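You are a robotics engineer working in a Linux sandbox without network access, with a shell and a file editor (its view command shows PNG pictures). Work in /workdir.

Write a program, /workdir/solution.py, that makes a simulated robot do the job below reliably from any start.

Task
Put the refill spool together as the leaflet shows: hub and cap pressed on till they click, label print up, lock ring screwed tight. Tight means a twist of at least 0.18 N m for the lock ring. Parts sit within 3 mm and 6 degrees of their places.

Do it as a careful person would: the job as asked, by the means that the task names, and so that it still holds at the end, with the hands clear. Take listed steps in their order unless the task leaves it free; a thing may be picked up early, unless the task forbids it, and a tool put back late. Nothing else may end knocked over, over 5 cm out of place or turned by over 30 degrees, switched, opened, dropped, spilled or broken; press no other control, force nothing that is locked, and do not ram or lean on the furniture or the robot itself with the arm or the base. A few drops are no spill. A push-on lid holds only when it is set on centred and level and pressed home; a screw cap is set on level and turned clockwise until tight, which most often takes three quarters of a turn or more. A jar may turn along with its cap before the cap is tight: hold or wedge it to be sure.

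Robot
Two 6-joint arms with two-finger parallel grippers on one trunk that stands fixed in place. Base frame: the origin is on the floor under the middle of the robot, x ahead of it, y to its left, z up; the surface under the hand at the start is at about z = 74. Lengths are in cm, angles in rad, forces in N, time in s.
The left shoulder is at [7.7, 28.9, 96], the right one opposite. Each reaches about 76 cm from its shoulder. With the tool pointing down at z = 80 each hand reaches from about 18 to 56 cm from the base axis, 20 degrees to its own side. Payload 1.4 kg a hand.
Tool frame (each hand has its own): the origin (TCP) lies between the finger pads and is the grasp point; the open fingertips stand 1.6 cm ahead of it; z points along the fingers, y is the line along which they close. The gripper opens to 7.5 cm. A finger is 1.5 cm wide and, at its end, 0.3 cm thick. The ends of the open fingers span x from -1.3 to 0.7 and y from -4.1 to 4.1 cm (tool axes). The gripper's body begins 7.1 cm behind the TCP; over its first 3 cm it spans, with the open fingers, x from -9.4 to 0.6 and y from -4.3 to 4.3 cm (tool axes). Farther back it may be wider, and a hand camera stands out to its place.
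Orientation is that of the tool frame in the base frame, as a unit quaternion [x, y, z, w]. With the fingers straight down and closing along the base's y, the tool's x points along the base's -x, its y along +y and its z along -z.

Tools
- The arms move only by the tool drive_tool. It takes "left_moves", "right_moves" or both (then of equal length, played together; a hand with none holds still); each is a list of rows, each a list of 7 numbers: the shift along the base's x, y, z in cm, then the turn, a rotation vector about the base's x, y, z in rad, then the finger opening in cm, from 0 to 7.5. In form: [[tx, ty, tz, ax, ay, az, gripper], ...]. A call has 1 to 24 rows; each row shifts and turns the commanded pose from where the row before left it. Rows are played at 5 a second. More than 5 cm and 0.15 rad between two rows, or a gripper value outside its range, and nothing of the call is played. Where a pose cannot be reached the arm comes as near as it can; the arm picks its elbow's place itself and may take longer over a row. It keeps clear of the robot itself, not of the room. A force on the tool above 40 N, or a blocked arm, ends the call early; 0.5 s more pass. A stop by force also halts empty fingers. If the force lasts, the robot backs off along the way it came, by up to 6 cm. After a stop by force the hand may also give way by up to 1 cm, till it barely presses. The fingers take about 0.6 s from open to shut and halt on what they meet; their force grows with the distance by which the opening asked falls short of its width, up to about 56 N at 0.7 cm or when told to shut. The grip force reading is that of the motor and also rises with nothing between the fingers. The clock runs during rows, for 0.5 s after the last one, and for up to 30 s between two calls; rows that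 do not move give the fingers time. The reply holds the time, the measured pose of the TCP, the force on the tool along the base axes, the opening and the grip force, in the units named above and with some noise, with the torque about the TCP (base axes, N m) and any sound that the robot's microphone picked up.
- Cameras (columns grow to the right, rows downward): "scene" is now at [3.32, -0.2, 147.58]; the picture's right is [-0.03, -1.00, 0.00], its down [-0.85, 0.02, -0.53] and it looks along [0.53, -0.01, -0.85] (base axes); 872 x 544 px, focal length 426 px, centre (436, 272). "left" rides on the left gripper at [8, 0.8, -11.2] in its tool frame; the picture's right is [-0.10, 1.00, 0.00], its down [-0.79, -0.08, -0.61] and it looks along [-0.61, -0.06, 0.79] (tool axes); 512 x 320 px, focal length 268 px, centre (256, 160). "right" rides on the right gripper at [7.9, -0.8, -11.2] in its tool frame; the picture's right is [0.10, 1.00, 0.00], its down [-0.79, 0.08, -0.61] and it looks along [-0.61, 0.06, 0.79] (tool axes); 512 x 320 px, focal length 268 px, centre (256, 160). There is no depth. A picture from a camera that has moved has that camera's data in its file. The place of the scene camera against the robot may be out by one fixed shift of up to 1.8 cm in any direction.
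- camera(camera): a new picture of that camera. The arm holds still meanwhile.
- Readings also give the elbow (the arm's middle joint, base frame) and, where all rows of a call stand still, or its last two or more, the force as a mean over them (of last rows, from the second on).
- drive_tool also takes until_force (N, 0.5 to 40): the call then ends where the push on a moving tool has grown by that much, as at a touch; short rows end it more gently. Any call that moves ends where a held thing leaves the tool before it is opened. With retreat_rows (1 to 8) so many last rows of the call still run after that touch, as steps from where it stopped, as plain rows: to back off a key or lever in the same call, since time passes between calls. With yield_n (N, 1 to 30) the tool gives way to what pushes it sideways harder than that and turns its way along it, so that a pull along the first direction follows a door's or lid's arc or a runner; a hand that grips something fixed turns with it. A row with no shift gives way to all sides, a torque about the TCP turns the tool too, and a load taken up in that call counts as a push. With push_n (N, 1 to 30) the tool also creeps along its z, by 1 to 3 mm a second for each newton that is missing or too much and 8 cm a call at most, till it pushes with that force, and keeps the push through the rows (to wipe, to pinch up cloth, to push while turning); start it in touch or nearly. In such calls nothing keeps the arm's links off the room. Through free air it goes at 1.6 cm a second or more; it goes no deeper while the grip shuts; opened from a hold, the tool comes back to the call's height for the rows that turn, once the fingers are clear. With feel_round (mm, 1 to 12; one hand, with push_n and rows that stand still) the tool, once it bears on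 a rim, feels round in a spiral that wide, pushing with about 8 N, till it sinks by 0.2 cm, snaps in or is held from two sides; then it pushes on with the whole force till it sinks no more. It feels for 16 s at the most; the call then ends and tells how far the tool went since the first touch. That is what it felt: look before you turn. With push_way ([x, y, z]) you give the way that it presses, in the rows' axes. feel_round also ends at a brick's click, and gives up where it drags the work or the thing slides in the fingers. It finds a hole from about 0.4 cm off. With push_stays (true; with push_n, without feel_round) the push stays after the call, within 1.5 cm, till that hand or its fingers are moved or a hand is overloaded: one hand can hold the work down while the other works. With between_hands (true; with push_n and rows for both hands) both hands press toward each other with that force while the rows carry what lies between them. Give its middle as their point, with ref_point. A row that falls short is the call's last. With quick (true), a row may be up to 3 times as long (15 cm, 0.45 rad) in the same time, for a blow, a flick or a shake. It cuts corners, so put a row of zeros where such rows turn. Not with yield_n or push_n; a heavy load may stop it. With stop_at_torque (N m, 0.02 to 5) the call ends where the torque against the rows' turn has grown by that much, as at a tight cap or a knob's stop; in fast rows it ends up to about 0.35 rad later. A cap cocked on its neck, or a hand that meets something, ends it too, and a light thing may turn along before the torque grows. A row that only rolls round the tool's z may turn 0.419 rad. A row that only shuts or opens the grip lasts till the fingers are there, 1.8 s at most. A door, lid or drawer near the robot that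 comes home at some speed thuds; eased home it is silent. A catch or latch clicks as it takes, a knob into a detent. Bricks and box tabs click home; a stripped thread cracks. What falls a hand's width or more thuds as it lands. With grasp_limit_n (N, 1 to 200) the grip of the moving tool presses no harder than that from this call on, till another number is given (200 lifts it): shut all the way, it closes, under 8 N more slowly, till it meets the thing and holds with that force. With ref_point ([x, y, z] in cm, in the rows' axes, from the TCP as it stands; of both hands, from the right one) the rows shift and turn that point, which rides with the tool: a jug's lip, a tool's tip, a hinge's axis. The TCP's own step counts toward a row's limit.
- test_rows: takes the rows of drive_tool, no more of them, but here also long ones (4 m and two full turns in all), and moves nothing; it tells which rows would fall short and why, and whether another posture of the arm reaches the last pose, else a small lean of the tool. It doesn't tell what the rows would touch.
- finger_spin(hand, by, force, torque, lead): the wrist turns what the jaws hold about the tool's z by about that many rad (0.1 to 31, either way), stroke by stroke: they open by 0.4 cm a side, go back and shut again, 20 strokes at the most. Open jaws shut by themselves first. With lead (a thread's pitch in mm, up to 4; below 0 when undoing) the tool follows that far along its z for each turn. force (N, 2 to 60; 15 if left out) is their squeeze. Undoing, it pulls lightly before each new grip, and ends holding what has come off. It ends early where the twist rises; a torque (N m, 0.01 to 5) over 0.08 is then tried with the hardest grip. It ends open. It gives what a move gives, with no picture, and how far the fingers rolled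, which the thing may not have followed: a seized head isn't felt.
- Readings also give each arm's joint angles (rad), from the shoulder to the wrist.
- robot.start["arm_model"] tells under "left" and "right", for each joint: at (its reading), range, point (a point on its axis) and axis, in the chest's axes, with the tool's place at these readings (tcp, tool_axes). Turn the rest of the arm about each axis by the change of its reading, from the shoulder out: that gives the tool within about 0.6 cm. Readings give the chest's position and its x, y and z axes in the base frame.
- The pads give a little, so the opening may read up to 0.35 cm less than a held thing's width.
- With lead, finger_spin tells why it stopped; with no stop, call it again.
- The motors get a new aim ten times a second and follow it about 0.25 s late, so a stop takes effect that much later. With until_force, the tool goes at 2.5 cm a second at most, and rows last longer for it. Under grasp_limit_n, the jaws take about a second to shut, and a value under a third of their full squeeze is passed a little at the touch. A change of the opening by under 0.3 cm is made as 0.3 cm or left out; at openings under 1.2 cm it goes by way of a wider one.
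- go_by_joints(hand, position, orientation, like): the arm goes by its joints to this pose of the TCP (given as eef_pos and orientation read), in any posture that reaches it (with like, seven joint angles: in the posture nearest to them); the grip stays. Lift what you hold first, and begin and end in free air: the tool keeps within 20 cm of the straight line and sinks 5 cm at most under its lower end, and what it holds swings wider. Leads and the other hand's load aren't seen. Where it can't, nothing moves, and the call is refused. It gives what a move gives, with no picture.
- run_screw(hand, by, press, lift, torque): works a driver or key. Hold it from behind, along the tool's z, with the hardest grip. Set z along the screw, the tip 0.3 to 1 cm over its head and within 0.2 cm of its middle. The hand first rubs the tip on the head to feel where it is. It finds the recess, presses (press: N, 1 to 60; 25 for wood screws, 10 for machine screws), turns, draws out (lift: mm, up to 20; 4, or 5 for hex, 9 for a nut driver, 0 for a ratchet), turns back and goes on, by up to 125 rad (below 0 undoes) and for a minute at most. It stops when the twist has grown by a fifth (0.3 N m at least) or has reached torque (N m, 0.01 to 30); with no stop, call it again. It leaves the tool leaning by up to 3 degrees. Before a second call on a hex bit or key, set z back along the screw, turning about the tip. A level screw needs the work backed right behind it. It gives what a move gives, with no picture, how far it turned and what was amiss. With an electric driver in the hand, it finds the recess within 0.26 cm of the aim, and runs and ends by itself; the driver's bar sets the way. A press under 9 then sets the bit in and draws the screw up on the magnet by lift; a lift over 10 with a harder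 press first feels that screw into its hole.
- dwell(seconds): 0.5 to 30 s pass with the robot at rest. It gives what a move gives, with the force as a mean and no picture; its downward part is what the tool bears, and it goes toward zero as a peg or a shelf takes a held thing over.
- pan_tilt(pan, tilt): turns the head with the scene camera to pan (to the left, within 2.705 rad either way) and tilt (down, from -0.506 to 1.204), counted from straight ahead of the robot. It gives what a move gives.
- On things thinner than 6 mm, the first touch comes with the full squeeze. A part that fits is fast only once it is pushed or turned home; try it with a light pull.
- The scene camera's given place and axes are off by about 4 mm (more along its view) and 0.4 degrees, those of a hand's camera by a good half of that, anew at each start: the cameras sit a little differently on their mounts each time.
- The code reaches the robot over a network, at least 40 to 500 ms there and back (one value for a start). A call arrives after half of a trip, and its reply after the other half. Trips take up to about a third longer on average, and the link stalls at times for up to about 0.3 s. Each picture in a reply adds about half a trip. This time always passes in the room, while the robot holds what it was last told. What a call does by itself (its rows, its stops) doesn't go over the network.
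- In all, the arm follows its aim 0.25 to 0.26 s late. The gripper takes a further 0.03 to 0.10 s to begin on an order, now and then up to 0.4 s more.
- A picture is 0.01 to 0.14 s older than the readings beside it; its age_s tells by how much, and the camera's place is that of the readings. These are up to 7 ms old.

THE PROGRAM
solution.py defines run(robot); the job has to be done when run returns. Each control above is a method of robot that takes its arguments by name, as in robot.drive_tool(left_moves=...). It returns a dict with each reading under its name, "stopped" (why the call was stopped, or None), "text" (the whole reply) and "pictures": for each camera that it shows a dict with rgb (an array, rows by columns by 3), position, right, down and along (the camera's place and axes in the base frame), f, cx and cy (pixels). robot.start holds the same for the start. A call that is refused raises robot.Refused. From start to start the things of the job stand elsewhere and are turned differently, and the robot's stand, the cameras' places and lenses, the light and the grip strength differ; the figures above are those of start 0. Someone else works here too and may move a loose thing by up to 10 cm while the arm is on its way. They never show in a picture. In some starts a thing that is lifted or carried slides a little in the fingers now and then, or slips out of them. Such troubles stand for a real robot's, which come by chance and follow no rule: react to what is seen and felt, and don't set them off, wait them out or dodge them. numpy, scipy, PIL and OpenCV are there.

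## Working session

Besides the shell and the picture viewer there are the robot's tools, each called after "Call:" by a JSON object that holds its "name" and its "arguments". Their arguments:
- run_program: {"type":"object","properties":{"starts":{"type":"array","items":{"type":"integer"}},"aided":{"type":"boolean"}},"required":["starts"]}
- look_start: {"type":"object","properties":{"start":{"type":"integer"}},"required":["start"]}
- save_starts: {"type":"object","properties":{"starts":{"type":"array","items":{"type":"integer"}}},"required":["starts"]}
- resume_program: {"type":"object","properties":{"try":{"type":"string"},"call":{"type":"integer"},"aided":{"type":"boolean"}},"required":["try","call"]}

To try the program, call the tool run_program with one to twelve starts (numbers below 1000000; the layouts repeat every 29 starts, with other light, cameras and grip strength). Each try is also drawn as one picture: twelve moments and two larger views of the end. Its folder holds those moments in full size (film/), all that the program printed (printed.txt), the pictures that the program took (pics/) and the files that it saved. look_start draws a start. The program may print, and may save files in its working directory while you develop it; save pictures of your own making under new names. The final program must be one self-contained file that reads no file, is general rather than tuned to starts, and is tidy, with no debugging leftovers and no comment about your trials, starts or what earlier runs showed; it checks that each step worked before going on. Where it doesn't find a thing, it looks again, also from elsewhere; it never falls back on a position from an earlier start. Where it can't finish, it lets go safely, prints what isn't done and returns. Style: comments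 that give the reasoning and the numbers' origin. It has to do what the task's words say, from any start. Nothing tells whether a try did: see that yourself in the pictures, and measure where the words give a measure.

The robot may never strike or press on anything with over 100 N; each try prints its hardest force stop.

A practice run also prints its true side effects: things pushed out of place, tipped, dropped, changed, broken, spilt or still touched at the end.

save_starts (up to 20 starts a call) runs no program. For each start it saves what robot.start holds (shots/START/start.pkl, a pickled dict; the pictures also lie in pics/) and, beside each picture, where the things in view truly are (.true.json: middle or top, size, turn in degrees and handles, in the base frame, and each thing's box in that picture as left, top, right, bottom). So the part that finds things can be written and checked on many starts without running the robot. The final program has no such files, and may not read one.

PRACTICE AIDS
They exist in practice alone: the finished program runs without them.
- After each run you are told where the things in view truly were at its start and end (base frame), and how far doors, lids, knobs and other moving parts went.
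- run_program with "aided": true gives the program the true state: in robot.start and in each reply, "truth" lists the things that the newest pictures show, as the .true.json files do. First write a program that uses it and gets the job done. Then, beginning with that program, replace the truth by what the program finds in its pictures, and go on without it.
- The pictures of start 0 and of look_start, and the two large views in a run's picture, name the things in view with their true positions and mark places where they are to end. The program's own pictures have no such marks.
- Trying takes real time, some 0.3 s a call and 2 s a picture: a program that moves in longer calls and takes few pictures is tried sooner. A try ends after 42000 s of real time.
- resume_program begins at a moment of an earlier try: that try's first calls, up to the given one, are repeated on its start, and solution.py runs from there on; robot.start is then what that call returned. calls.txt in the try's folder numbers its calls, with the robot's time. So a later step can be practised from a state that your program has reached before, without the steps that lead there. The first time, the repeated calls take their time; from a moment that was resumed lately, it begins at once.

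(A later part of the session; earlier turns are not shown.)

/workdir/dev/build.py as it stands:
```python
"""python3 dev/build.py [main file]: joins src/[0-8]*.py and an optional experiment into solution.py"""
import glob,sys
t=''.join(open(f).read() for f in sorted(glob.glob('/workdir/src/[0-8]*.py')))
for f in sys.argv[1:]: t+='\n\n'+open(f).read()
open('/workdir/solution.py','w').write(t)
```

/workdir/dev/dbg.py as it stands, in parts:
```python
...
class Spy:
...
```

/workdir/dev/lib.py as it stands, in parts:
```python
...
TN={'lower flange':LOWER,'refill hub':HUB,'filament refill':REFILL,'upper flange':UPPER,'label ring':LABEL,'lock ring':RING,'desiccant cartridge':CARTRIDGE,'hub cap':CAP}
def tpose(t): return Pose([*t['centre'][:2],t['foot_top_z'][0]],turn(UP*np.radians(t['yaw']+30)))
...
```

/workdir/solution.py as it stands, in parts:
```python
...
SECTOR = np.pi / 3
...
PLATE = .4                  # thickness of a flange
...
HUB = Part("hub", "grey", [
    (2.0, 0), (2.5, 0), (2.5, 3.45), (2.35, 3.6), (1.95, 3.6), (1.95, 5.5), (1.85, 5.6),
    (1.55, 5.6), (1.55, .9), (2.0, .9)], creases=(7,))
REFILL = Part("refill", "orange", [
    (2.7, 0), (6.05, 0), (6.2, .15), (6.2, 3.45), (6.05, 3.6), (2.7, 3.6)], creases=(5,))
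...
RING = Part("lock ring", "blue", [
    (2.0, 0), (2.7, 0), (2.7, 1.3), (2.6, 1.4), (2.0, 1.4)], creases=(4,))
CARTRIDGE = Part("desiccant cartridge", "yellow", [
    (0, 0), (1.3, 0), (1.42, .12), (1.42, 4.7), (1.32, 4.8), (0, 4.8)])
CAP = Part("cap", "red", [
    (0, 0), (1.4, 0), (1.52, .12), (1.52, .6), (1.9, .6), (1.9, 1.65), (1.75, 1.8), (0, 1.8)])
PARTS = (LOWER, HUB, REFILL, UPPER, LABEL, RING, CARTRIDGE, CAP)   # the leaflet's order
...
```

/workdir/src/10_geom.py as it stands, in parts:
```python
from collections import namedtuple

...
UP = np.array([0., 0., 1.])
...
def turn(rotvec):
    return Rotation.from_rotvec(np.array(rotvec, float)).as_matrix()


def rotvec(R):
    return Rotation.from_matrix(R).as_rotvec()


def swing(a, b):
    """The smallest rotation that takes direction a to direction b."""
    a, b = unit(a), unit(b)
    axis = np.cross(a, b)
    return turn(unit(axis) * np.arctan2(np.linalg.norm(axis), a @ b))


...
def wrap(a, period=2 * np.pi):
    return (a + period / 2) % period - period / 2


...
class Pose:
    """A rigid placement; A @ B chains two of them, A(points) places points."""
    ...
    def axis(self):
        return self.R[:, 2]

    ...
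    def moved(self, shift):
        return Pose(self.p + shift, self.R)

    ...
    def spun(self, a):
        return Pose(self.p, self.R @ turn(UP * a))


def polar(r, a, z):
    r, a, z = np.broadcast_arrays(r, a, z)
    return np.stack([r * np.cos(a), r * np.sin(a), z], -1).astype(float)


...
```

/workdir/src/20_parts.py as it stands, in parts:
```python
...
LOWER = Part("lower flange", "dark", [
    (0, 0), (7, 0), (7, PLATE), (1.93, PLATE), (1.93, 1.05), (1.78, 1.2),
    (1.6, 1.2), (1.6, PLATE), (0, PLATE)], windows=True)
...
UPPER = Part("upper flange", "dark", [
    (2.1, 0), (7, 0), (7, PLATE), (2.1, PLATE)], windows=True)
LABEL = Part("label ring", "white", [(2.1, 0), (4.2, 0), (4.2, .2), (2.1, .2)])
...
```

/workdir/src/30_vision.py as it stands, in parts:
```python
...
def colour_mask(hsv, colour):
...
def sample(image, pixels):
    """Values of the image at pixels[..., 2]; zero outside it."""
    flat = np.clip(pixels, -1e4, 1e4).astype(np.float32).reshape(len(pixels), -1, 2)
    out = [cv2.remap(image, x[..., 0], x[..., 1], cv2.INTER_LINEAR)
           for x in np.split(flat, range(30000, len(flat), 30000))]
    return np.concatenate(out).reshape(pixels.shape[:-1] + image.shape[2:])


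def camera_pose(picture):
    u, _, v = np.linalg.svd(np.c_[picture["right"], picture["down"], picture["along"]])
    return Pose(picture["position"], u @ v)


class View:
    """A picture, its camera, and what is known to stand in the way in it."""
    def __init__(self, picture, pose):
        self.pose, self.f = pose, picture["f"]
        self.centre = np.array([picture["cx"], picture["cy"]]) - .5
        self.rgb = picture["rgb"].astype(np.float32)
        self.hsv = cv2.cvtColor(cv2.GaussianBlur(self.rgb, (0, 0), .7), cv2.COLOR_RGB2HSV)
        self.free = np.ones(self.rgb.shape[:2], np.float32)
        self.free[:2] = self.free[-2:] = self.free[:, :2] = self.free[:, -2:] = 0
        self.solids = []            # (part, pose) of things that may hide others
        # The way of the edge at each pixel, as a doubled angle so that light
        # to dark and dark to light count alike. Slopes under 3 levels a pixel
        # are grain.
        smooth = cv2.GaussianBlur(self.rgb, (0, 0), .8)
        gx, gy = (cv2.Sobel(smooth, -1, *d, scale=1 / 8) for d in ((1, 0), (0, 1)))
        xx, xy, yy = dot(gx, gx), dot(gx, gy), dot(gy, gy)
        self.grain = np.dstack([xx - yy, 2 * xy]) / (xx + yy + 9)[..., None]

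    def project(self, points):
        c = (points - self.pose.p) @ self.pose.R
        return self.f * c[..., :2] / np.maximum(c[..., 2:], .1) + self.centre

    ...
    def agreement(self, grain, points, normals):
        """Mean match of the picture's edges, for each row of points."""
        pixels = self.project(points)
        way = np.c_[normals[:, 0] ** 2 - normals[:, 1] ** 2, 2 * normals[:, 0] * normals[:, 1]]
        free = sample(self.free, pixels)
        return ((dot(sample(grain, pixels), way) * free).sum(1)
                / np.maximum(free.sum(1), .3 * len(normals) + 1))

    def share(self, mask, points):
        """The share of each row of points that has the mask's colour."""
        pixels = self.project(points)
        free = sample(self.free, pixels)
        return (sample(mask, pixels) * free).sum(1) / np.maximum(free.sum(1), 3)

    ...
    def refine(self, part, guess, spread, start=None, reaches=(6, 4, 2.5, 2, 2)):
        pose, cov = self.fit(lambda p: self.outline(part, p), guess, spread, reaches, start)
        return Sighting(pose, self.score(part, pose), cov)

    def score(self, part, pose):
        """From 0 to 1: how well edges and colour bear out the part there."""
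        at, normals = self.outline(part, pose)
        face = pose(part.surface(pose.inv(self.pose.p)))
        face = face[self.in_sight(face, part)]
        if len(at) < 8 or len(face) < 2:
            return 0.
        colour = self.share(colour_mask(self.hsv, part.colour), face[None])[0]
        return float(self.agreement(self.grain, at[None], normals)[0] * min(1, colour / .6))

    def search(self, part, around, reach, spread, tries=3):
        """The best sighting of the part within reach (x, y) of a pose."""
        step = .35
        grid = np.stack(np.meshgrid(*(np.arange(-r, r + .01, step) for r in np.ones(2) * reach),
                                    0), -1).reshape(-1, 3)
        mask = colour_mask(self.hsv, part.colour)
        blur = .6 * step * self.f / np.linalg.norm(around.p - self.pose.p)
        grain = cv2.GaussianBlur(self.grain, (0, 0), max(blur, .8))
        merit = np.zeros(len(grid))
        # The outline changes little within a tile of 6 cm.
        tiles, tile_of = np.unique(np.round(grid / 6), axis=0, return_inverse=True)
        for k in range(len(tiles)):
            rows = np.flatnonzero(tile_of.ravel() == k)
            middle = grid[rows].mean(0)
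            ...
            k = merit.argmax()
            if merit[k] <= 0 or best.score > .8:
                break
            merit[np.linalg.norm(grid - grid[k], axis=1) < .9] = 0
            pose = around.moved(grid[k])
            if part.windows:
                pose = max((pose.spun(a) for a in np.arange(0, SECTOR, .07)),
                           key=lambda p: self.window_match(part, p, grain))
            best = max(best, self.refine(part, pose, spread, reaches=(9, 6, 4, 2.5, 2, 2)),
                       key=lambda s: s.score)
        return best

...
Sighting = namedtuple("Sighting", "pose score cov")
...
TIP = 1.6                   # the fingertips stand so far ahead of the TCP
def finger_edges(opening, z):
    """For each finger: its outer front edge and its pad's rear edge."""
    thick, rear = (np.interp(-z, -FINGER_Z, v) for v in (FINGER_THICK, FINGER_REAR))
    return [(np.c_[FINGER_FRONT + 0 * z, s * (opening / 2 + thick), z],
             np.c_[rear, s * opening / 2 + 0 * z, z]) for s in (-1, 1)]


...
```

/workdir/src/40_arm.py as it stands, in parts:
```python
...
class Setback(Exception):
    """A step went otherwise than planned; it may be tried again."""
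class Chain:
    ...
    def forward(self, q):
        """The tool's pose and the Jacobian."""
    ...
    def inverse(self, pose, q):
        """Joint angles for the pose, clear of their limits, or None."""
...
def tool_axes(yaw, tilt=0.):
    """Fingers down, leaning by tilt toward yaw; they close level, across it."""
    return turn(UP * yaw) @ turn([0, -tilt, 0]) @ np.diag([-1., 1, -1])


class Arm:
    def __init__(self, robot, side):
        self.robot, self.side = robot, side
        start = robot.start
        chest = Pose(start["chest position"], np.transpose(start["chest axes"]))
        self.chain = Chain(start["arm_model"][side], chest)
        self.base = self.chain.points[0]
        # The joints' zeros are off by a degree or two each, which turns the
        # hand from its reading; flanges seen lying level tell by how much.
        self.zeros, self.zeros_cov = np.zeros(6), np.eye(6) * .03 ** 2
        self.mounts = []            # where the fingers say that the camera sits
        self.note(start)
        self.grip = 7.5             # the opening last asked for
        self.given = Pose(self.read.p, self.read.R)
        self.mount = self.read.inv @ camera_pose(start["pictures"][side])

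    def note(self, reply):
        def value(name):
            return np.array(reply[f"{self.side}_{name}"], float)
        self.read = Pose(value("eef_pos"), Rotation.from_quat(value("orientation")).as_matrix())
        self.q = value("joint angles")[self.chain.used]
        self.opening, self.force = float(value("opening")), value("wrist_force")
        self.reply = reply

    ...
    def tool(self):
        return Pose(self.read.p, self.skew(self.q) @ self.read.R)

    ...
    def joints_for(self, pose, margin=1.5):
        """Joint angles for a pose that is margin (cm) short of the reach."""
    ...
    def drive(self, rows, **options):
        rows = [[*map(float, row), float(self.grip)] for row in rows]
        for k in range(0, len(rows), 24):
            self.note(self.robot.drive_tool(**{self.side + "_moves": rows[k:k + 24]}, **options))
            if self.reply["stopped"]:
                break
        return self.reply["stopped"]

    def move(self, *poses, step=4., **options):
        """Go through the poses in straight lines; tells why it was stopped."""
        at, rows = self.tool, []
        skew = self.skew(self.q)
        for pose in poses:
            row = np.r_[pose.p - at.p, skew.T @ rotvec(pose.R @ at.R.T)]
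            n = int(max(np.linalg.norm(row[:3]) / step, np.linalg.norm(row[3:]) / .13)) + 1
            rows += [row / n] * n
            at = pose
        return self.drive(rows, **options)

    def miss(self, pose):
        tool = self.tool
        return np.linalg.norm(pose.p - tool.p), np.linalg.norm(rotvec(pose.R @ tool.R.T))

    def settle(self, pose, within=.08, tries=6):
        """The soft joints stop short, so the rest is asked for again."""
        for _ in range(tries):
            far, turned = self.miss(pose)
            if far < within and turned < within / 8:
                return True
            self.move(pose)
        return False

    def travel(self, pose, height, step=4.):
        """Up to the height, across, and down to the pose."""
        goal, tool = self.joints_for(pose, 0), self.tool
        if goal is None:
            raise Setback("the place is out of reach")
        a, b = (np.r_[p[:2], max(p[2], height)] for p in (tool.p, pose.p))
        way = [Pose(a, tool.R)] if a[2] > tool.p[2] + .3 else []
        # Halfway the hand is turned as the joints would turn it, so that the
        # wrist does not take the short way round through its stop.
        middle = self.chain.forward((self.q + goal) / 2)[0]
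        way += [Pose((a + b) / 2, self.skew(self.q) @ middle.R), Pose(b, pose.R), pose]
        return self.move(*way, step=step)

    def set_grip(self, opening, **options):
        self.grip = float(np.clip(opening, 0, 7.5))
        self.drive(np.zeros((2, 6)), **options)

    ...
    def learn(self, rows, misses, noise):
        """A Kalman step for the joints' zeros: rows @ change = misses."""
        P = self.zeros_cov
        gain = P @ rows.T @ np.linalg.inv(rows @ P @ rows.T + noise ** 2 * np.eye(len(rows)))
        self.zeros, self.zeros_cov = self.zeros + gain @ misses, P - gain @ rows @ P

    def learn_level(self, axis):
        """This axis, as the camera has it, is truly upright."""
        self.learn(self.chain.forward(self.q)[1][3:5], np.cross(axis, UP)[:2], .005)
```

View /workdir/runs/007_start0/film.png

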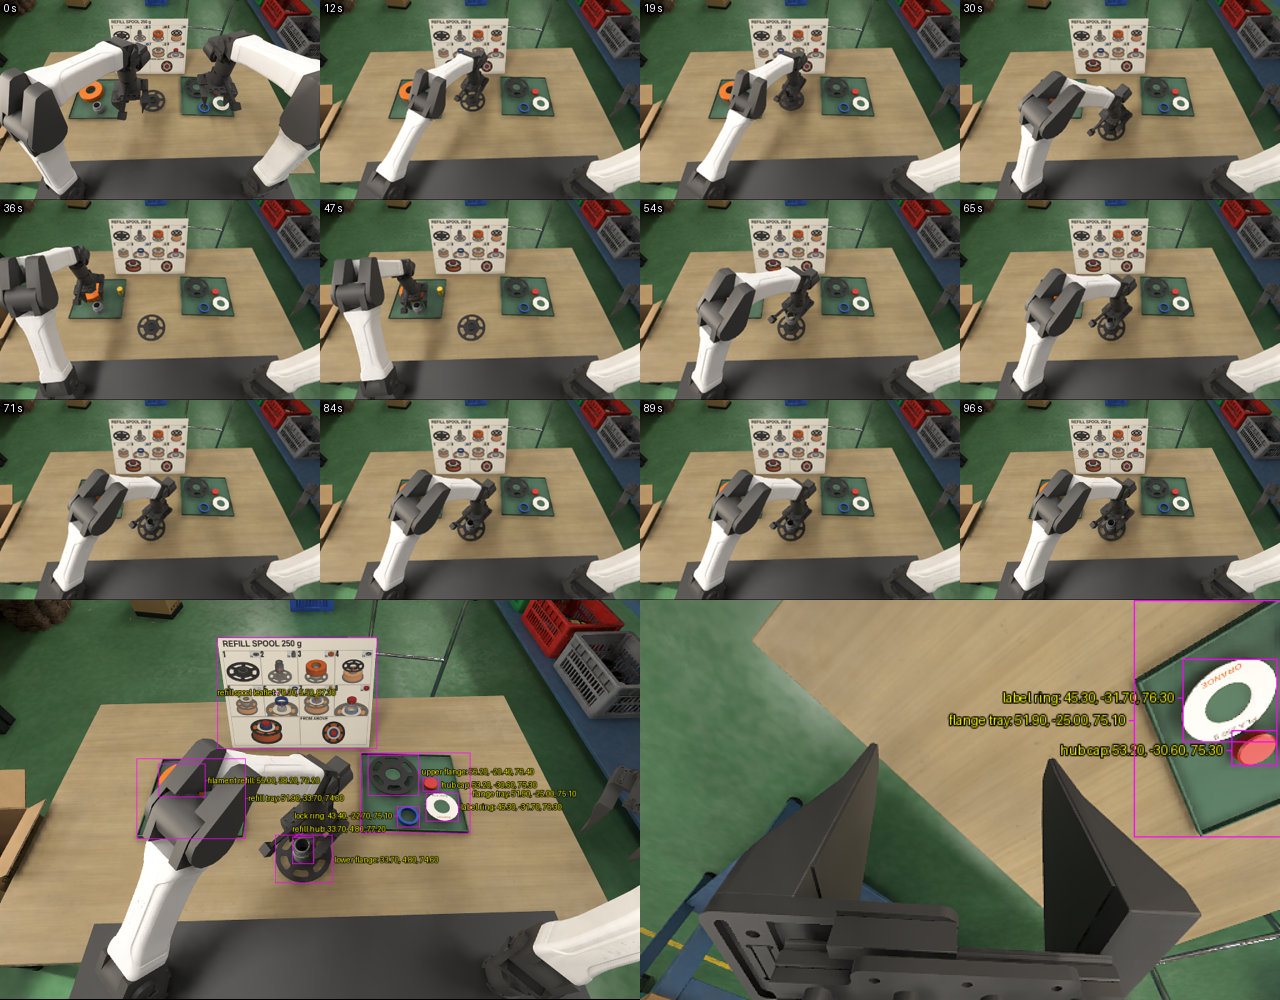

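```bash
cd /workdir
cat > /tmp/s.py <<'E'
exec(open('/workdir/dev/lib.py').read())
s=pickle.load(open('shots/0/start.pkl','rb'))
class R: start=s
a=Arm(R,'left'); cmd=Pose(a.read.p,a.read.R); q0=a.q; qc0=a.q
log=pickle.load(open('runs/007_start0/log.pkl','rb'))
for n,k,r in log:
    if n!='drive_tool' or 'left_moves' not in k: continue
    if 'push_n' in k: break
    for row in k['left_moves']: cmd=Pose(cmd.p+row[:3],turn(row[3:6])@cmd.R)
    a.note(r); qc=a.chain.inverse(cmd,a.q)
    f=lambda v:' '.join(f'{x:5.0f}' for x in v*1000)
    print(len(k['left_moves']),'dcmd',f(qc-qc0),'| dq',f(a.q-q0),'| slack',f(qc-a.q)); q0=a.q;qc0=qc
E
python3 /tmp/s.py
```

```text
8 dcmd   -39   713  -696  -201     9  -565 | dq   -35   726  -702  -192     7  -560 | slack    -4   -13     6    -9     2    -5
1 dcmd     1    -3   -28     0   -22    -9 | dq     0    -8    -5   -13   -12    -8 | slack    -3    -8   -17     4    -8    -6
1 dcmd     1    17   -43    26    -9     1 | dq     0    -6   -49    20   -14     0 | slack    -2    14   -12    11    -3    -5
1 dcmd     1    18    12     4     5    -1 | dq     2    13     5     5     2    -4 | slack    -3    20    -4    10    -0    -2
1 dcmd     0     5     6    -2     3     4 | dq    -2     7     6     0     1     2 | slack    -1    18    -4     8     2    -0
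2 dcmd     0    27   110  -141     0     0 | dq     0    28   103  -131     0     0 | slack    -1    16     3    -3     2     0
2 dcmd    -0     0    -0     0    -0     0 | dq     2     0    12    -9     0     2 | slack    -3    16   -10     6     2    -2
2 dcmd     1    17    21   -44     1     1 | dq     1    15    12   -35     0     0 | slack    -3    18    -1    -2     3    -1
2 dcmd    -1    13    21   -33     1     1 | dq    -3    13    21   -33     0     0 | slack    -1    19    -1    -2     4    -0
1 dcmd     2     8    11   -19     1     1 | dq     2     7    12   -23     0     0 | slack    -1    20    -1     2     6     1
2 dcmd    -0     0    -0     0     0     0 | dq     0     0     2     0     6     0 | slack    -1    20    -4     2    -0     1
4 dcmd    -0   -63   -79   142     0    -0 | dq     1   -20   -68   133     0     0 | slack    -2   -23   -14    11    -0     1
5 dcmd   221  -555   978  -472    10    -1 | dq   217  -560   962  -459     1     0 | slack     1   -19     2    -2     8    -0
1 dcmd     1    65    28   -80    -8    -5 | dq     0    28    27   -77    -1    -2 | slack     2    19     3    -5     1    -3
1 dcmd     1    40    -5    -1    -5    -1 | dq     0    45     4    -5    -4    -4 | slack     3    14    -5    -0    -0    -1
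1 dcmd     1    -4    -7     7    -2     1 | dq     1     0    -5     5     2     2 | slack     3     9    -8     1    -4    -2
1 dcmd    -1    -5    -3     1    -2     3 | dq     0     0     0     0    -2     0 | slack     2     4   -11     3    -4     0
1 dcmd    -1    -5    -2     0    -2     1 | dq    -1     0    -7     2     0     0 | slack     2    -1    -5     1    -6     1
1 dcmd    -0    12     4   -16     0     0 | dq     1     0     0    -5     0     0 | slack     1    11    -1   -11    -6     1
1 dcmd    -0    12     4   -16     0     0 | dq     0    14     0   -18     0     0 | slack     1     9     3    -9    -6     1
1 dcmd    -0    12     4   -16     0     0 | dq     0    13     1   -15     0     0 | slack     1     8     6   -10    -6     1
1 dcmd    -0    12     4   -16     0     0 | dq     0     1     0    -2     0     0 | slack     1    20     9   -24    -6     1
2 dcmd    -0     0    -0     0     0     0 | dq     0     4     2    -9     0     0 | slack     1    16     7   -14    -6     1
3 dcmd     0  -171   -97   268    -0    -0 | dq    -1  -140   -85   248    -2    -2 | slack     2   -16    -5     6    -4     3
12 dcmd  -833   147  -303   330   -39   -12 | dq  -831   115  -306   335   -35   -15 | slack     0    17    -2     0    -7     6
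1 dcmd     1    21    30   -58    36    20 | dq     2    18    33   -61    25    19 | slack    -1    20    -5     3     4     7
1 dcmd    -2     4    -5     6    10    -1 | dq     0     3     2     0     7     0 | slack    -3    21   -12     9     7     6
1 dcmd    -3    58    63  -123     4    -1 | dq    -4    61    54  -112     3     0 | slack    -2    18    -3    -1     8     5
2 dcmd    -0     0     0    -0    -0     0 | dq     0     0     0     2     0     0 | slack    -2    18    -3    -3     8     5
2 dcmd    -3    23    25   -55    -0    -2 | dq     0    25    16   -47     4     0 | slack    -5    17     6   -12     3     3
2 dcmd    -2    18    19   -35    -4    -2 | dq    -2    17    23   -45    -2     0 | slack    -5    17     1    -2     2     2
1 dcmd     0    12     2    -9    -1    -1 | dq    -1    12     3    -9     0    -2 | slack    -3    17    -0    -1     0     2
1 dcmd     1    -2     1     1    -2    -0 | dq     1     0     0     2     0     2 | slack    -3    15     1    -3    -1    -0
1 dcmd     0    -3     2    -2    -2    -3 | dq     0     0     0    -4     0     0 | slack    -2    12     3    -1    -3    -3
1 dcmd    -1    -1    -1     2    -2    -1 | dq     2     0     0     2     0     0 | slack    -5    10     1    -1    -5    -4
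1 dcmd    -2    -2    -0    -1    -2    -1 | dq    -3     0     0     0    -5    -2 | slack    -4     8     1    -1    -2    -3
1 dcmd     1    -2    -0    -1     2    -1 | dq     0     0     2    -5     2     0 | slack    -3     6    -1     3    -2    -3
2 dcmd     0    -0    -0     0    -0     0 | dq     0     0     0    -2     0     0 | slack    -3     6    -1     5    -2    -3
4 dcmd    -0   -92   -62   154     0    -0 | dq     0   -71   -44   145     0     2 | slack    -3   -15   -18    14    -1    -5
13 dcmd   847   -44     6    14    50     8 | dq   844   -70   -17    28    42    12 | slack    -0    11     5    -1     6    -9
1 dcmd   -11    33    12   -10   -48   -17 | dq    -7    32    14   -13   -39   -21 | slack    -4    11     3     2    -3    -6
1 dcmd    -4     2    -2     3    -8     3 | dq    -3     3     0     0    -5     0 | slack    -5    10     1     6    -6    -2
1 dcmd     0    -5     1    -0    -3     5 | dq    -2     0     0     2    -4     2 | slack    -3     5     2     3    -5     1
1 dcmd     0    -3    -1    -1    -1     1 | dq     2     0     0     0     0     2 | slack    -5     2     1     2    -6     0
1 dcmd     0    -1    -4     3     0    -0 | dq     0     0    -2     4     0     0 | slack    -4     1    -1     1    -6     0
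1 dcmd    -0    -3    -1    -3     0     1 | dq    -2     0     0    -4     0     0 | slack    -3    -2    -1     1    -6     1
1 dcmd     1    -2    -1     0     1     0 | dq     0     0    -2     2     0     0 | slack    -2    -5     0    -0    -5     2
1 dcmd    -3    35    57   -96    -1    -3 | dq     0    24    37   -84     0     0 | slack    -5     7    20   -13    -6    -2
1 dcmd    -3    16    12    -9     1    -2 | dq    -2    13    24   -16     0     0 | slack    -6    10     8    -6    -5    -4
1 dcmd     0     2   -10     8    -0    -3 | dq    -1     1     0     2     0     0 | slack    -4    11    -2    -0    -5    -7
1 dcmd     1     0   -10     7     1    -1 | dq     0     4    -7     4     0     0 | slack    -3     7    -5     2    -4    -8
1 dcmd     1    -3    -3     3     1    -2 | dq     1     0    -3     0     0    -2 | slack    -3     4    -5     6    -4    -7
1 dcmd     0    -4     2    -1     1    -0 | dq     0     0     0     0     0     0 | slack    -3     0    -3     5    -3    -8
1 dcmd    -0    19    21   -44    -0     0 | dq     0     9     5   -32     0     0 | slack    -3    10    14    -7    -3    -7
1 dcmd     0    13     8    -6    -2    -1 | dq     0    12    18   -10     0    -2 | slack    -3    11     4    -3    -5    -7
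1 dcmd    -0    -1    -7     5     1     1 | dq     2     2     0     3     0     0 | slack    -5     8    -3    -1    -4    -6
1 dcmd    -1    -2    -6     1     0     3 | dq    -2     0    -2     0     0     0 | slack    -4     6    -7     1    -4    -3
1 dcmd     0    -3    -3    -1    -2     2 | dq     0     0    -5     0    -1     0 | slack    -3     3    -5    -1    -5    -1
1 dcmd    -0     1     5    -9     2     2 | dq     0     0     0    -3     0     0 | slack    -3     4    -0    -6    -3     1
1 dcmd    -0     4    -1    -2     1     1 | dq     0     0     0     0     0     4 | slack    -4     8    -1    -8    -2    -2
1 dcmd    -0     3     1    -2     1    -2 | dq     2     0     0    -7     0     0 | slack    -6    11    -0    -3    -1    -4
1 dcmd    -2     1     3     4     1    -3 | dq    -2     3     0     0     0    -2 | slack    -6    10     2     2    -0    -5
1 dcmd     1    -0     2     4    -0    -1 | dq     0     0     8     0     0     2 | slack    -5    10    -4     6    -1    -8
1 dcmd    -0     1    -8     5     1    -2 | dq    -1     2    -1     2     0    -2 | slack    -4     8   -11     9    -0    -7
1 dcmd     0     8     4   -12     0     0 | dq     0     5     0    -2     0     0 | slack    -4    12    -7    -1    -0    -7
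1 dcmd     0     8     4   -12    -0     0 | dq     0     9     0   -11     0     0 | slack    -4    11    -4    -2    -0    -7
1 dcmd     0     8     3   -12     0     0 | dq     0     9     0    -7     0     0 | slack    -4    10    -0    -7    -0    -7
1 dcmd    -0     8     4   -12    -0     0 | dq     1     0     0    -1     0     2 | slack    -5    19     3   -18    -0    -9
1 dcmd     0     8     3   -12    -0     0 | dq     0     1     0    -2     0     0 | slack    -5    26     7   -28    -0    -9
```

```bash
cd /workdir; python3 - <<'E'
import re
p='src/40_arm.py'; t=open(p).read()
t=t.replace('''class Arm:
    def __init__''','''# Friction keeps each joint so far (rad) behind its command, either way.
PLAY = np.array([3, 16, 7, 6, 4, 5]) / 1000


class Arm:
    def __init__''')
t=t.replace("        self.given = Pose(self.read.p, self.read.R)\n","        self.lag = np.zeros(6)      # where each joint stands within its play\n")
a=t.index("    def move(self"); b=t.index("    def miss(")
t=t[:a]+'''    def move(self, *poses, step=4.):
        """Go through the poses in straight lines."""
        at, rows, before = self.tool, [], self.q
        skew = self.skew(self.q)
        for pose in poses:
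            row = np.r_[pose.p - at.p, skew.T @ rotvec(pose.R @ at.R.T)]
            n = int(max(np.linalg.norm(row[:3]) / step, np.linalg.norm(row[3:]) / .13)) + 1
            rows += [row / n] * n
            at = pose
        # A joint that turns back first has to cross its play; asking for that
        # at once keeps the tool on its line.
        J = self.chain.forward(self.q)[1]
        asked = np.linalg.lstsq(J, np.sum(rows, 0), rcond=1e-3)[0]
        extra = (PLAY * np.sign(asked) - self.lag) * np.clip(abs(asked) / .012 - .25, 0, 1)
        stopped = self.drive([J @ extra] * int(abs(extra).max() > .001) + rows)
        went = self.q - before
        self.lag = np.where(abs(went) > .02, PLAY * np.sign(went),
                            np.clip(self.lag + extra + asked - went, -PLAY, PLAY))
        if stopped:
            raise Setback(f"the {self.side} arm was stopped: {stopped}")

'''+t[b:]
a=t.index("    def travel(self"); b=t.index("    def set_grip(")
t=t[:a]+'''    def rise(self, height, step=2.):
        """Straight up until the TCP is at least so high."""
        goal = Pose(np.r_[self.tool.p[:2], height], self.tool.R)
        for _ in range(4):
            if self.tool.p[2] < height - .4:
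                self.move(goal, step=step)

    def descend(self, goal, step=.5, push=4.):
        """Straight down to the goal or to a touch; tells how far is left."""
        free = self.force[2]
        for _ in range(20):
            left = self.tool.p[2] - goal.p[2]
            if left < .06 or self.force[2] - free > push:
                break
            self.move(goal.moved(UP * max(left - step, 0)), step=1.)
        return self.tool.p[2] - goal.p[2]

    def ease(self):
        """Take back a command that lies deep under what the tool rests on."""
        for _ in range(8):
            if self.force[2] < 3:
                break
            # The arm gives by about 1 cm for 5 N.
            rise = min(self.force[2] / 6, 4)
            self.drive([np.r_[UP * rise / 3, 0, 0, 0]] * 3)

    def travel(self, pose, height, step=4.):
        """Up to the height, across, and down to the pose."""
        goal = self.joints_for(pose, 0)
        if goal is None:
            raise Setback("the place is out of reach")
        self.rise(height)
        a, b = self.tool.p, np.r_[pose.p[:2], max(pose.p[2], height)]
        # Halfway the hand is turned as the joints would turn it, so that the
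        # wrist does not take the short way round through its stop.
        middle = self.skew(self.q) @ self.chain.forward((self.q + goal) / 2)[0].R
        self.move(Pose((a + b) / 2, middle), Pose(b, pose.R), step=step)
        self.move(pose, step=min(step, 2.5))

'''+t[b:]
t+='''
    def learn_heading(self, q0, lever0, q1, lever1, gap):
        """A thing at rest seemed to shift by gap between two sightings; the
        levers run from the TCP to it."""
        rows = [np.cross(self.chain.forward(q)[1][3:].T, lever).T
                for q, lever in ((q0, lever0), (q1, lever1))]
        self.learn((rows[1] - rows[0])[:2], -gap[:2], .1)
'''
open(p,'w').write(t)
p='src/30_vision.py'; t=open(p).read()
t=t.replace('''        colour = self.share(colour_mask(self.hsv, part.colour), face[None])[0]
        return float(self.agreement(self.grain, at[None], normals)[0] * min(1, colour / .6))
''','''        colour = self.share(self.coloured(part.colour), face[None])[0]
        return float(self.agreement(self.grain, at[None], normals)[0] * min(1, colour / .6))

    def coloured(self, colour):
        if colour not in self.masks:
            self.masks[colour] = colour_mask(self.hsv, colour)
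        return self.masks[colour]
''').replace("mask = colour_mask(self.hsv, part.colour)","mask = self.coloured(part.colour)").replace("        self.solids = [] ","        self.masks = {}\n        self.solids = [] ")
open(p,'w').write(t)
E
cat > /tmp/sc.py <<'E'
exec(open('/workdir/dev/lib.py').read())
REST={UPPER:76.2,LABEL:76.2,LOWER:74.}
def one(pic,truth,tag):
    v=View(pic,camera_pose(pic)); out=[]; t0=time.time()
    for t in truth:
        if t['name'] not in TN: continue
        part=TN[t['name']]
        s=v.search(part,Pose([47,2,REST.get(part,74.3)]),(26,58),[1,1,.5,.01,.01,.3])
        e=s.pose.p-tpose(t).p
        out.append(f"{part.name[:4]} {s.score:.2f}"+(f" !{np.linalg.norm(e[:2]):.0f}" if np.linalg.norm(e[:2])>3 else f" {np.linalg.norm(e[:2]):.1f}")+('' if 'box' in t else '?'))
    print(tag,' | '.join(sorted(out)),round(time.time()-t0,1))
for d in sorted(glob.glob('runs/006*')):
    tag,c,st,r=pickle.load(open(d+'/log.pkl','rb'))[0]; one(r['pictures']['scene'],r['truth'],d[-7:])
for k in range(0,29,3):
    s=pickle.load(open(f'shots/{k}/start.pkl','rb')); one(s['pictures']['scene'],json.load(open(glob.glob(f'shots/{k}/pics/*scene*.true.json')[0]))['things'],k)
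E
python3 /tmp/sc.py
```

```text
start10 cap 0.74 1.1? | desi 0.68 1.5? | hub 0.65 1.2? | labe 0.99 1.2? | lock 0.91 1.2? | lowe 0.89 1.2? | refi 0.91 1.3? | uppe 0.81 1.2? 3.2
start15 cap 0.79 1.1? | desi 0.85 1.8? | hub 0.80 1.4? | labe 0.99 1.6? | lock 0.95 1.4? | lowe 0.90 1.5? | refi 0.89 1.8? | uppe 0.91 !23? 3.2
_start2 cap 0.70 0.9? | desi 0.87 1.1? | hub 0.59 1.0? | labe 0.99 1.4? | lock 0.94 1.4? | lowe 0.91 1.2? | refi 0.90 1.1? | uppe 0.91 !28? 3.7
_start4 cap 0.92 1.3? | desi 0.73 1.3? | hub 0.68 1.2? | labe 0.99 1.6? | lock 0.94 1.3? | lowe 0.89 1.4? | refi 0.90 1.1? | uppe 0.89 !34? 3.5
0 cap 0.10 !30 | desi 0.00 !21? | hub 0.75 1.7 | labe 0.75 1.9 | lock 0.70 1.9 | lowe 0.69 1.7 | refi 0.77 1.7 | uppe 0.71 !24 4.9
3 cap 0.47 !3 | desi 0.77 2.7 | hub 0.62 2.4 | labe 0.99 2.2 | lock 0.90 2.4 | lowe 0.80 2.3 | refi 0.91 2.3 | uppe 0.81 !22 4.4
6 cap 0.86 2.9 | desi 0.85 2.1 | hub 0.73 1.8 | labe 0.99 1.9 | lock 0.94 1.5 | lowe 0.86 1.6 | refi 0.89 2.1 | uppe 0.89 !24 3.8
9 cap 0.14 !32? | desi 0.00 !19? | hub 0.66 1.3 | labe 0.40 1.0 | lock 0.91 0.9 | lowe 0.71 1.1 | refi 0.64 1.3 | uppe 0.71 !23 4.8
12 cap 0.53 1.5 | desi 0.87 1.6 | hub 0.68 1.7 | labe 0.28 !66 | lock 0.90 1.4 | lowe 0.89 1.6 | refi 0.90 1.7 | uppe 0.90 !27 3.8
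15 cap 0.79 1.3 | desi 0.84 1.8 | hub 0.78 1.3 | labe 0.99 1.6 | lock 0.95 1.4 | lowe 0.90 1.5 | refi 0.88 1.7 | uppe 0.91 !23 3.4
18 cap 0.83 0.9 | desi 0.55 0.7 | hub 0.74 1.4 | labe 0.99 1.2 | lock 0.90 1.1 | lowe 0.91 1.2 | refi 0.91 1.0 | uppe 0.90 !28 3.6
21 cap 0.14 !31? | desi 0.00 !28? | hub 0.75 1.9 | labe 0.37 !38 | lock 0.92 1.8 | lowe 0.73 1.9 | refi 0.91 2.0 | uppe 0.74 !23 4.1
24 cap 0.00 !46? | desi 0.00 !18? | hub 0.71 1.2 | labe 0.59 1.5 | lock 0.93 1.3 | lowe 0.89 1.4 | refi 0.90 1.0 | uppe 0.88 !26 3.9
27 cap 0.72 0.4 | desi 0.12 !31? | hub 0.79 1.3 | labe 0.59 1.2 | lock 0.95 1.4 | lowe 0.89 1.2 | refi 0.78 1.1 | uppe 0.88 !21 4.3
```

```bash
cd /workdir; python3 - <<'E'
p='src/30_vision.py'; t=open(p).read()
t=t.replace('''    def search(self, part, around, reach, spread, tries=3):
        """The best sighting of the part within reach (x, y) of a pose."""''','''    def search(self, part, around, reach, spread, accept=lambda pose: True):
        """The best sighting of the part within reach (x, y) of a pose."""''')
t=t.replace("for _ in range(tries):\n            k = merit","for _ in range(4):\n            k = merit")
t=t.replace('''            best = max(best, self.refine(part, pose, spread, reaches=(9, 6, 4, 2.5, 2, 2)),
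                       key=lambda s: s.score)
''','''            if accept(pose):
                best = max(best, self.refine(part, pose, spread, reaches=(9, 6, 4, 2.5, 2, 2)),
                           key=lambda s: s.score)
            else:
                merit[np.linalg.norm(grid - grid[k], axis=1) < part.radius] = 0
''')
open(p,'w').write(t)
E
cat > src/50_job.py <<'E'


# ---------------------------------------------------------------------------
# The job.
# ---------------------------------------------------------------------------

TABLE = 74.
STAND = 2.2         # the flange tray's stands, the highest thing of the trays
HIGH = 88.          # the TCP of an empty hand passes over everything so high
NIB = np.array([.12, 0, TIP])       # the middle of the fingers' ends

# How each part is held: how far off its axis, its width there, the height of
# the fingertips over its underside, the opening beforehand, the squeeze (N).
Hold = namedtuple("Hold", "offset width tip opening squeeze")
HOLDS = {
    LOWER: Hold(0, 3.86, .55, 6., 200),
    HUB: Hold(0, 5., 1.8, 7.5, 200),
    REFILL: Hold(4.4, 3.6, 2.3, 6., 200),
    UPPER: Hold(6.4, 1.2, -.25, 2.5, 200),
    LABEL: Hold(3.15, 2.1, 0, 3.8, 12),
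    RING: Hold(0, 5.4, .5, 7.5, 200),
    CARTRIDGE: Hold(0, 2.84, 3.7, 5., 20),
    CAP: Hold(0, 3.8, .9, 6., 200)}
# The height of each part's underside in the finished spool.
SEATS = {LOWER: 0, HUB: .4, REFILL: .4, UPPER: 4., LABEL: 4.4, RING: 4.6, CARTRIDGE: .4, CAP: 5.4}
SEEN = .45          # the least score that counts as a sighting


def hand_points(opening):
    """Points over the fingers, the gripper's body and its camera."""
    fingers = np.concatenate(sum(finger_edges(opening, np.array([TIP, .8, 0, -1.5, -3, -5])), ()))
    body = [(x, y, -7.1) for x in np.linspace(-9.4, .6, 6) for y in np.linspace(-4.3, 4.3, 5)]
    camera = [(x, y, z) for x, z in ((6, -9), (8.5, -8.5), (10.5, -10), (11, -12)) for y in (-3, -1, 1, 3)]
    return np.r_[fingers, body, camera]


def grasp(part, pose, yaw, tilt, side):
    """The tool's pose that takes the part."""
    hold, R = HOLDS[part], tool_axes(yaw, tilt)
    # A leaning finger's end is 1.1 cm wide, so one corner hangs lower.
    nib = pose.p + side * hold.offset * R[:, 1] + UP * (hold.tip + .55 * abs(np.sin(tilt)))
    return Pose(nib - R @ NIB, R)


def level(pose):
    return Pose(pose.p, swing(pose.axis, UP) @ pose.R)


def apart(a, b):
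    return float(np.linalg.norm((a.p - b.p)[:2]))


class Job:
    def __init__(self, robot):
        self.robot = robot
        self.arms = [Arm(robot, "left"), Arm(robot, "right")]
        self.arm = self.arms[0]         # the one at work; the other is parked
        self.where = {}                 # each part's pose as last seen
        self.fitted = []                # the parts of the spool so far
        self.held = None                # the part in the hand
        self.in_hand = Pose()           # its pose in the tool frame
        self.shift = {}

    # -- Finding things ------------------------------------------------------

    def park(self, arm):
        """Off to its side, where it hides nothing from the scene camera."""
        side = np.sign(arm.base[1])
        spot = Pose([25, 50 * side, 98], tool_axes(.8 * side))
        if arm.miss(spot)[0] > 4:
            arm.travel(spot, HIGH + 5)

    def use(self, arm):
        if arm is not self.arm:
            self.park(self.arm)
            self.arm = arm

    def scene(self):
        for arm in self.arms:
            self.park(arm)
        picture = self.robot.camera(camera="scene")["pictures"]["scene"]
        return View(picture, camera_pose(picture))

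    def survey(self, parts):
        """Find the parts roughly, anywhere on the table within reach."""
        view = self.scene()
        for part in parts:
            def right_flange(pose):
                """Only the lower flange is closed in the middle."""
                middle = pose(polar(.8, np.arange(8.), PLATE))[None]
                return (view.share(view.coloured("dark"), middle)[0] > .5) == (part is LOWER)
            height = TABLE + (STAND if part in (UPPER, LABEL) else .3)
            seen = view.search(part, Pose([47, 0, height]), (26, 60), [1, 1, .3, .01, .01, .3],
                               right_flange if part.windows else lambda pose: True)
            log('survey', part, seen)
            if seen.score > SEEN:
                self.where[part] = level(seen.pose)
        return view

    def view(self, part=None):
        """A hand picture, with the load and the other parts as what may hide."""
        view = self.arm.view()
        view.solids = [(other, pose) for other, pose in self.where.items()
                       if other is not self.held and other not in self.fitted
                       and part and apart(pose, self.where[part]) < 16]
        if self.held:
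            self.check_load(view)
            view.solids.append((self.held, self.arm.tool @ self.in_hand))
        return view

    def spot(self, view, part, close=False):
        """Find a part at rest in a hand picture, near where it was before."""
        arm, before = self.arm, self.where[part]
        lean = .07 if arm.looks < 2 else .01
        spread = [1, 1, .6, lean, lean, .3]
        seen = view.refine(part, before, spread) if close else Sighting(before, 0, None)
        for reach in (3, 12):
            if seen.score < .7:
                seen = max(seen, view.search(part, before, reach, spread), key=lambda s: s.score)
        log('spot', part, seen)
        if seen.score < SEEN:
            raise Setback(f"the {part.name} is not in sight")
        pose = seen.pose
        if part.windows and seen.score > .7 and part not in self.fitted[1:]:
            tool = arm.tool
            arm.learn_level(pose.axis)
            pose = arm.tool @ tool.inv @ pose
            arm.looks += 1
        self.where[part] = level(pose)
        return apart(pose, before)

    def spot_spool(self, view, close=False):
        """Find the spool by its widest part in sight, then its hub."""
        widest = [part for part in self.fitted if part.radius > 6][-1]
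        before = self.where[widest]
        moved = self.spot(view, widest, close)
        for part in self.fitted:
            if part is not widest:
                self.where[part] = self.where[part].moved(self.where[widest].p - before.p)
        view.solids += [(part, self.where[part]) for part in self.fitted]
        if HUB in self.fitted and widest is not LOWER:
            seen = view.refine(HUB, self.where[HUB], [.15, .15, .03, .002, .002, .01], reaches=(4, 2.5, 2))
            log('neck', HUB, seen)
            if seen.score > SEEN:
                self.where[HUB] = level(seen.pose)
        return moved

    def seat(self, part):
        """The middle of the part's underside once it is fitted."""
        guide = HUB if HUB in self.fitted else LOWER
        return self.where[guide].p + UP * (SEATS[part] - SEATS[guide])

    def check_load(self, view):
        """See that the part is still in the hand, and how it sits there."""
        arm, part = self.arm, self.held
        seen = view.refine(part, arm.tool @ self.in_hand, [.3, .3, .3, .04, .04, .04])
        log('load', part, seen)
        if arm.opening < HOLDS[part].width - .6:
            self.held = None
            raise Setback(f"the {part.name} has slipped out of the fingers")
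        if seen.score > SEEN:
            self.in_hand = arm.tool.inv @ seen.pose

    # -- Planning ------------------------------------------------------------

    def headroom(self, points, skip=(), margin=.8):
        """How far the points clear the tops of the parts under them."""
        room = 9.
        for part, pose in self.where.items():
            over = np.linalg.norm((points - pose.p)[:, :2], axis=1) < part.radius + margin
            if part not in skip and over.any():
                room = min(room, points[over, 2].min() - pose.p[2] - part.height)
        return room

    def choose_grasp(self, part, arms, shun=()):
        """The arm, yaw, tilt and side that take the part most nearly upright."""
        pose, hold, options = self.where[part], HOLDS[part], []
        points = hand_points(hold.opening)
        for arm in arms:
            bearing = arm.bearing(pose.p)
            yaws = bearing + np.arange(-1.5, 1.6, .25)
            if part is UPPER:       # one finger goes through a window
                yaws = bearing + wrap(pose.spin + np.pi / 2 + np.arange(6) * SECTOR - bearing)
            for yaw, tilt, side in product(yaws, np.arange(0, .71, .07), (-1, 1)[:1 + (hold.offset > 0)]):
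                cost = (tilt + .04 * abs(yaw - bearing) + .002 * np.linalg.norm(pose.p - arm.base)
                        + sum(.5 * (abs(wrap(yaw - other)) < .6) for other in shun))
                options.append((cost, arm, yaw, tilt, side))
        for _, arm, *way in sorted(options, key=lambda option: option[0]):
            tool = grasp(part, pose, *way)
            if (self.headroom(tool(points), [part]) > .3 and arm.joints_for(tool) is not None
                    and arm.joints_for(tool.moved(UP * 8), .5) is not None):
                return arm, way
        raise Setback(f"the {part.name} lies where no hand can take it")

    def safe_height(self, goal):
        """The lowest height of the TCP at which hand and load pass to goal."""
        start, part = self.arm.tool, self.held
        points = hand_points(self.arm.opening)
        rim = self.in_hand(polar(np.array([[.5], [1]]) * part.radius, np.arange(24) * np.pi / 12, 0))
        points, lowest = np.r_[points, rim.reshape(-1, 3)], 0
        for s in np.linspace(0, 1, 15):
            R = turn(s * rotvec(goal.R @ start.R.T)) @ start.R
            placed = Pose(np.r_[((1 - s) * start.p + s * goal.p)[:2], TABLE], R)(points)
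            room = min(self.headroom(placed, [part], 2.), placed[:, 2].min() - TABLE - STAND)
            lowest = max(lowest, TABLE - room + 2)
        return lowest

    def choose_set_down(self, place, rise, spin=None):
        """How to turn the load so that the arm can lower it to the place."""
        arm, options = self.arm, []
        now = level(arm.tool @ self.in_hand)
        points = hand_points(arm.opening + 1)
        turns = np.arange(-np.pi, np.pi, .15) if spin is None else spin - now.spin + np.arange(6) * SECTOR
        for a in turns:
            pose = Pose(place, now.spun(a).R)
            tool = pose @ self.in_hand.inv
            q = arm.joints_for(tool, 3)
            if (q is not None and arm.joints_for(tool.moved(UP * rise)) is not None
                    and self.headroom(tool(points), self.fitted + [self.held]) > 1):
                options.append((abs(q[5]) + .5 * abs(q[5] - arm.q[5]) + abs(q[4] - np.pi / 2), pose))
        if not options:
            raise Setback(f"the {self.held.name} cannot be set down there")
        return min(options, key=lambda option: option[0])[1].R

    # -- Taking and leaving --------------------------------------------------

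    def pick(self, part, arms=None, shun=()):
        hold = HOLDS[part]
        for _ in range(5):
            arm, way = self.choose_grasp(part, arms or self.arms, shun)
            self.use(arm)
            arm.travel(grasp(part, self.where[part], *way).moved(UP * 8), HIGH)
            spin = self.where[part].spin
            if self.spot(self.view(part), part) > 3:
                continue
            if part is UPPER:
                way[0] += wrap(self.where[part].spin - spin, SECTOR)
            # A last look from just over it, as it may have been moved.
            over = part.height - hold.tip + 1.3
            arm.grip = hold.opening
            arm.move(grasp(part, self.where[part], *way).moved(UP * (over + .7)), step=2)
            arm.settle(grasp(part, self.where[part], *way).moved(UP * over), .2)
            if self.spot(self.view(part), part, close=True) < .8:
                break
        else:
            raise Setback(f"the {part.name} does not stay in its place")
        goal = grasp(part, self.where[part], *way)
        arm.settle(goal.moved(UP * (over - .7)), .1)
        left = arm.descend(goal, .8)
        log('grasp', way, left, arm.tool.p - goal.p)
        if left > .3:
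            raise Setback(f"the fingers were stopped above the {part.name}")
        if part is LABEL:
            arm.descend(goal.moved(-UP * .6), .3, 2.5)
        arm.set_grip(0, grasp_limit_n=hold.squeeze)
        log('shut')
        if abs(arm.opening - hold.width + .1) > .4:
            raise Setback(f"the fingers missed the {part.name}")
        # The closing fingers have centred it between them.
        self.held, self.in_hand = part, arm.tool.inv @ self.where[part]
        self.in_hand.p[1] = -way[2] * hold.offset
        arm.rise(arm.tool.p[2] + 2.5, 1.)
        self.view()

    def release(self, opening):
        arm, part = self.arm, self.held
        arm.ease()
        self.where[part] = level(arm.tool @ self.in_hand)
        arm.set_grip(opening)
        self.held = None
        arm.rise(arm.tool.p[2] + 3.5, 1.)
        arm.grip = 7.5

    def free_site(self, view, part):
        """Bare table within the upright reach of both arms, or of one."""
        step = .5
        x, y = np.meshgrid(np.arange(16, 60, step), np.arange(-45, 45, step))
        points = np.dstack([x, y, TABLE + 0 * x])
        seen = view.project(points)
        free = (sample(view.coloured("wood"), seen) > .5).astype(np.uint8)
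        free = cv2.morphologyEx(free, cv2.MORPH_CLOSE, np.ones((3, 3)))
        for other, pose in self.where.items():
            free[np.linalg.norm((points - pose.p)[..., :2], axis=-1) < other.radius + 1] = other is part
        room = cv2.distanceTransform(np.pad(free, 1), cv2.DIST_L2, 5)[1:-1, 1:-1] * step - part.radius
        far = np.max([np.linalg.norm((points - arm.base)[..., :2], axis=-1) for arm in self.arms], 0)
        merit = np.minimum(room, 3.5) + .15 * np.minimum(room, 6) - .5 * np.maximum(far - 42, 0)
        merit[room < .5] = -99
        return points.reshape(-1, 3)[merit.argmax()]

    def move_part(self, part, site):
        """Carry a loose part to a free place on the table."""
        self.pick(part)
        arm = self.arm
        site = np.r_[site[:2], self.where[part].p[2]]
        goal = Pose(site, self.choose_set_down(site, 4)) @ self.in_hand.inv
        arm.travel(goal.moved(UP * 2.5), self.safe_height(goal), 2.5)
        self.view()
        arm.descend(goal.moved(-UP * 1.5))
        self.release(7.5)

    def bring_over(self, part, spin=None):
        """Carry the load over the spool, and line it up just above it."""
        arm = self.arm
        top = max(self.where[p].p[2] + p.height for p in self.fitted)
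        for _ in range(4):
            seat = self.seat(part)
            R = self.choose_set_down(seat, top + 3 - seat[2], spin)

            def tool_at(height, aside=0.):
                tool = Pose(np.r_[self.seat(part)[:2], height], R) @ self.in_hand.inv
                return tool.moved(aside * np.sign(self.in_hand.p[1]) * tool.R[:, 1])
            # A wide load hides the spool, so that is seen from beside it first.
            sight = tool_at(top + 3, (part.radius + 2) * (part.radius > 4))
            arm.travel(sight, self.safe_height(sight), 2.5)
            if self.spot_spool(self.view()) > 3:
                continue
            arm.settle(tool_at(top + 1.2), .15)
            view = self.view()
            if part.radius > 4 or self.spot_spool(view, close=True) < .5:
                arm.settle(tool_at(top + .5), .06)
                return tool_at
        raise Setback("the spool does not stay in its place")

    def press(self):
        """Push harder and harder till the snap fit is heard."""
        for force in (10, 20, 30):
            self.arm.drive(np.zeros((8, 6)), push_n=force)
            log('press')
            if "snap" in str(self.arm.reply.get("heard")):
                return True
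        return False

    def inspect(self, part):
        """Look at the spool from above and see that the part sits in place."""
        arm = self.arm
        seat = self.seat(part)
        top = max(self.where[p].p[2] + p.height for p in self.fitted)
        R = tool_axes(arm.bearing(seat))
        arm.travel(Pose(np.r_[seat[:2], top + 7] + R[:, 0] * 2, R), top + 5)
        self.where[part] = Pose(seat, self.where[part].R)
        self.fitted.append(part)
        view = self.view()
        self.spot_spool(view)
        seen = view.refine(part, self.where[part], [.4, .4, .4, .05, .05, .1])
        log('inspect', part, seen, seen.pose.p - self.seat(part))
E
sed -i 's/^from collections import namedtuple/from collections import namedtuple\nfrom itertools import product/' src/10_geom.py
sed -i 's/^        self.mounts = \[\]  /        self.looks = 0\n        self.mounts = []  /' src/40_arm.py
cat >> dev/dbg.py <<'E'
G={}
def log(tag,*a):
    job=G['job']; spy=job.robot; out=[]
    for x in a:
        if isinstance(x,Part):
            t=spy.truth.get(x); out.append(x.name[:6]+(f" true {tpose(t).p} t{t['tilt']}" if t else ''))
        elif isinstance(x,Sighting): out.append(f"s{x.score:.2f} {x.pose.p} lean{np.degrees(x.pose.axis[:2])}")
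        elif isinstance(x,(float,list,np.ndarray)): out.append(str(np.round(np.array(x,float),2)))
        else: out.append(str(x))
    arm=job.arm; r=arm.reply
    if tag in('shut','press','state'): out.append(f"p{arm.tool.p} F{arm.force} Tz {r[arm.side+'_ft_torque'][2]} op {arm.opening} gf {r[arm.side+'_grip_force']} {extra(r)[:200]}")
    print(f"{spy.n:3d} {arm.side[0]} {tag}",*out)
def begin(robot):
    job=G['job']=Job(Spy(robot)); return job
E
cat > dev/e2.py <<'E'
def run(robot):
    job=begin(robot)
    try:
        view=job.survey(PARTS); site=job.free_site(view,LOWER); log('site',site)
        job.move_part(LOWER,site); job.fitted=[LOWER]
        for part in PARTS[1:]:
            job.pick(part); arm=job.arm
            at=job.bring_over(part,job.where[LOWER].spin if part is UPPER else None)
            z=job.seat(part)[2]+{REFILL:1.3,UPPER:.3,LABEL:1.65,RING:0,CARTRIDGE:2.}.get(part,0)
            left=arm.descend(at(z)); log('state',left); job.view()
            if part in(HUB,CAP): job.press()
            if part is RING:
                arm.ease(); arm.note(robot.finger_spin(hand=arm.side,by=8,force=30,torque=.3,lead=2)); log('state')
            job.release(min(7.5,HOLDS[part].width+{REFILL:.5,UPPER:.8}.get(part,1.5))); job.inspect(part)
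    except Setback as e: print('SETBACK',e)
    pickle.dump(job.robot.log,open('log.pkl','wb'))
E
python3 dev/build.py dev/dbg.py dev/e2.py; python3 -c "
exec(open('solution.py').read())"
```

```text
(no output)
```

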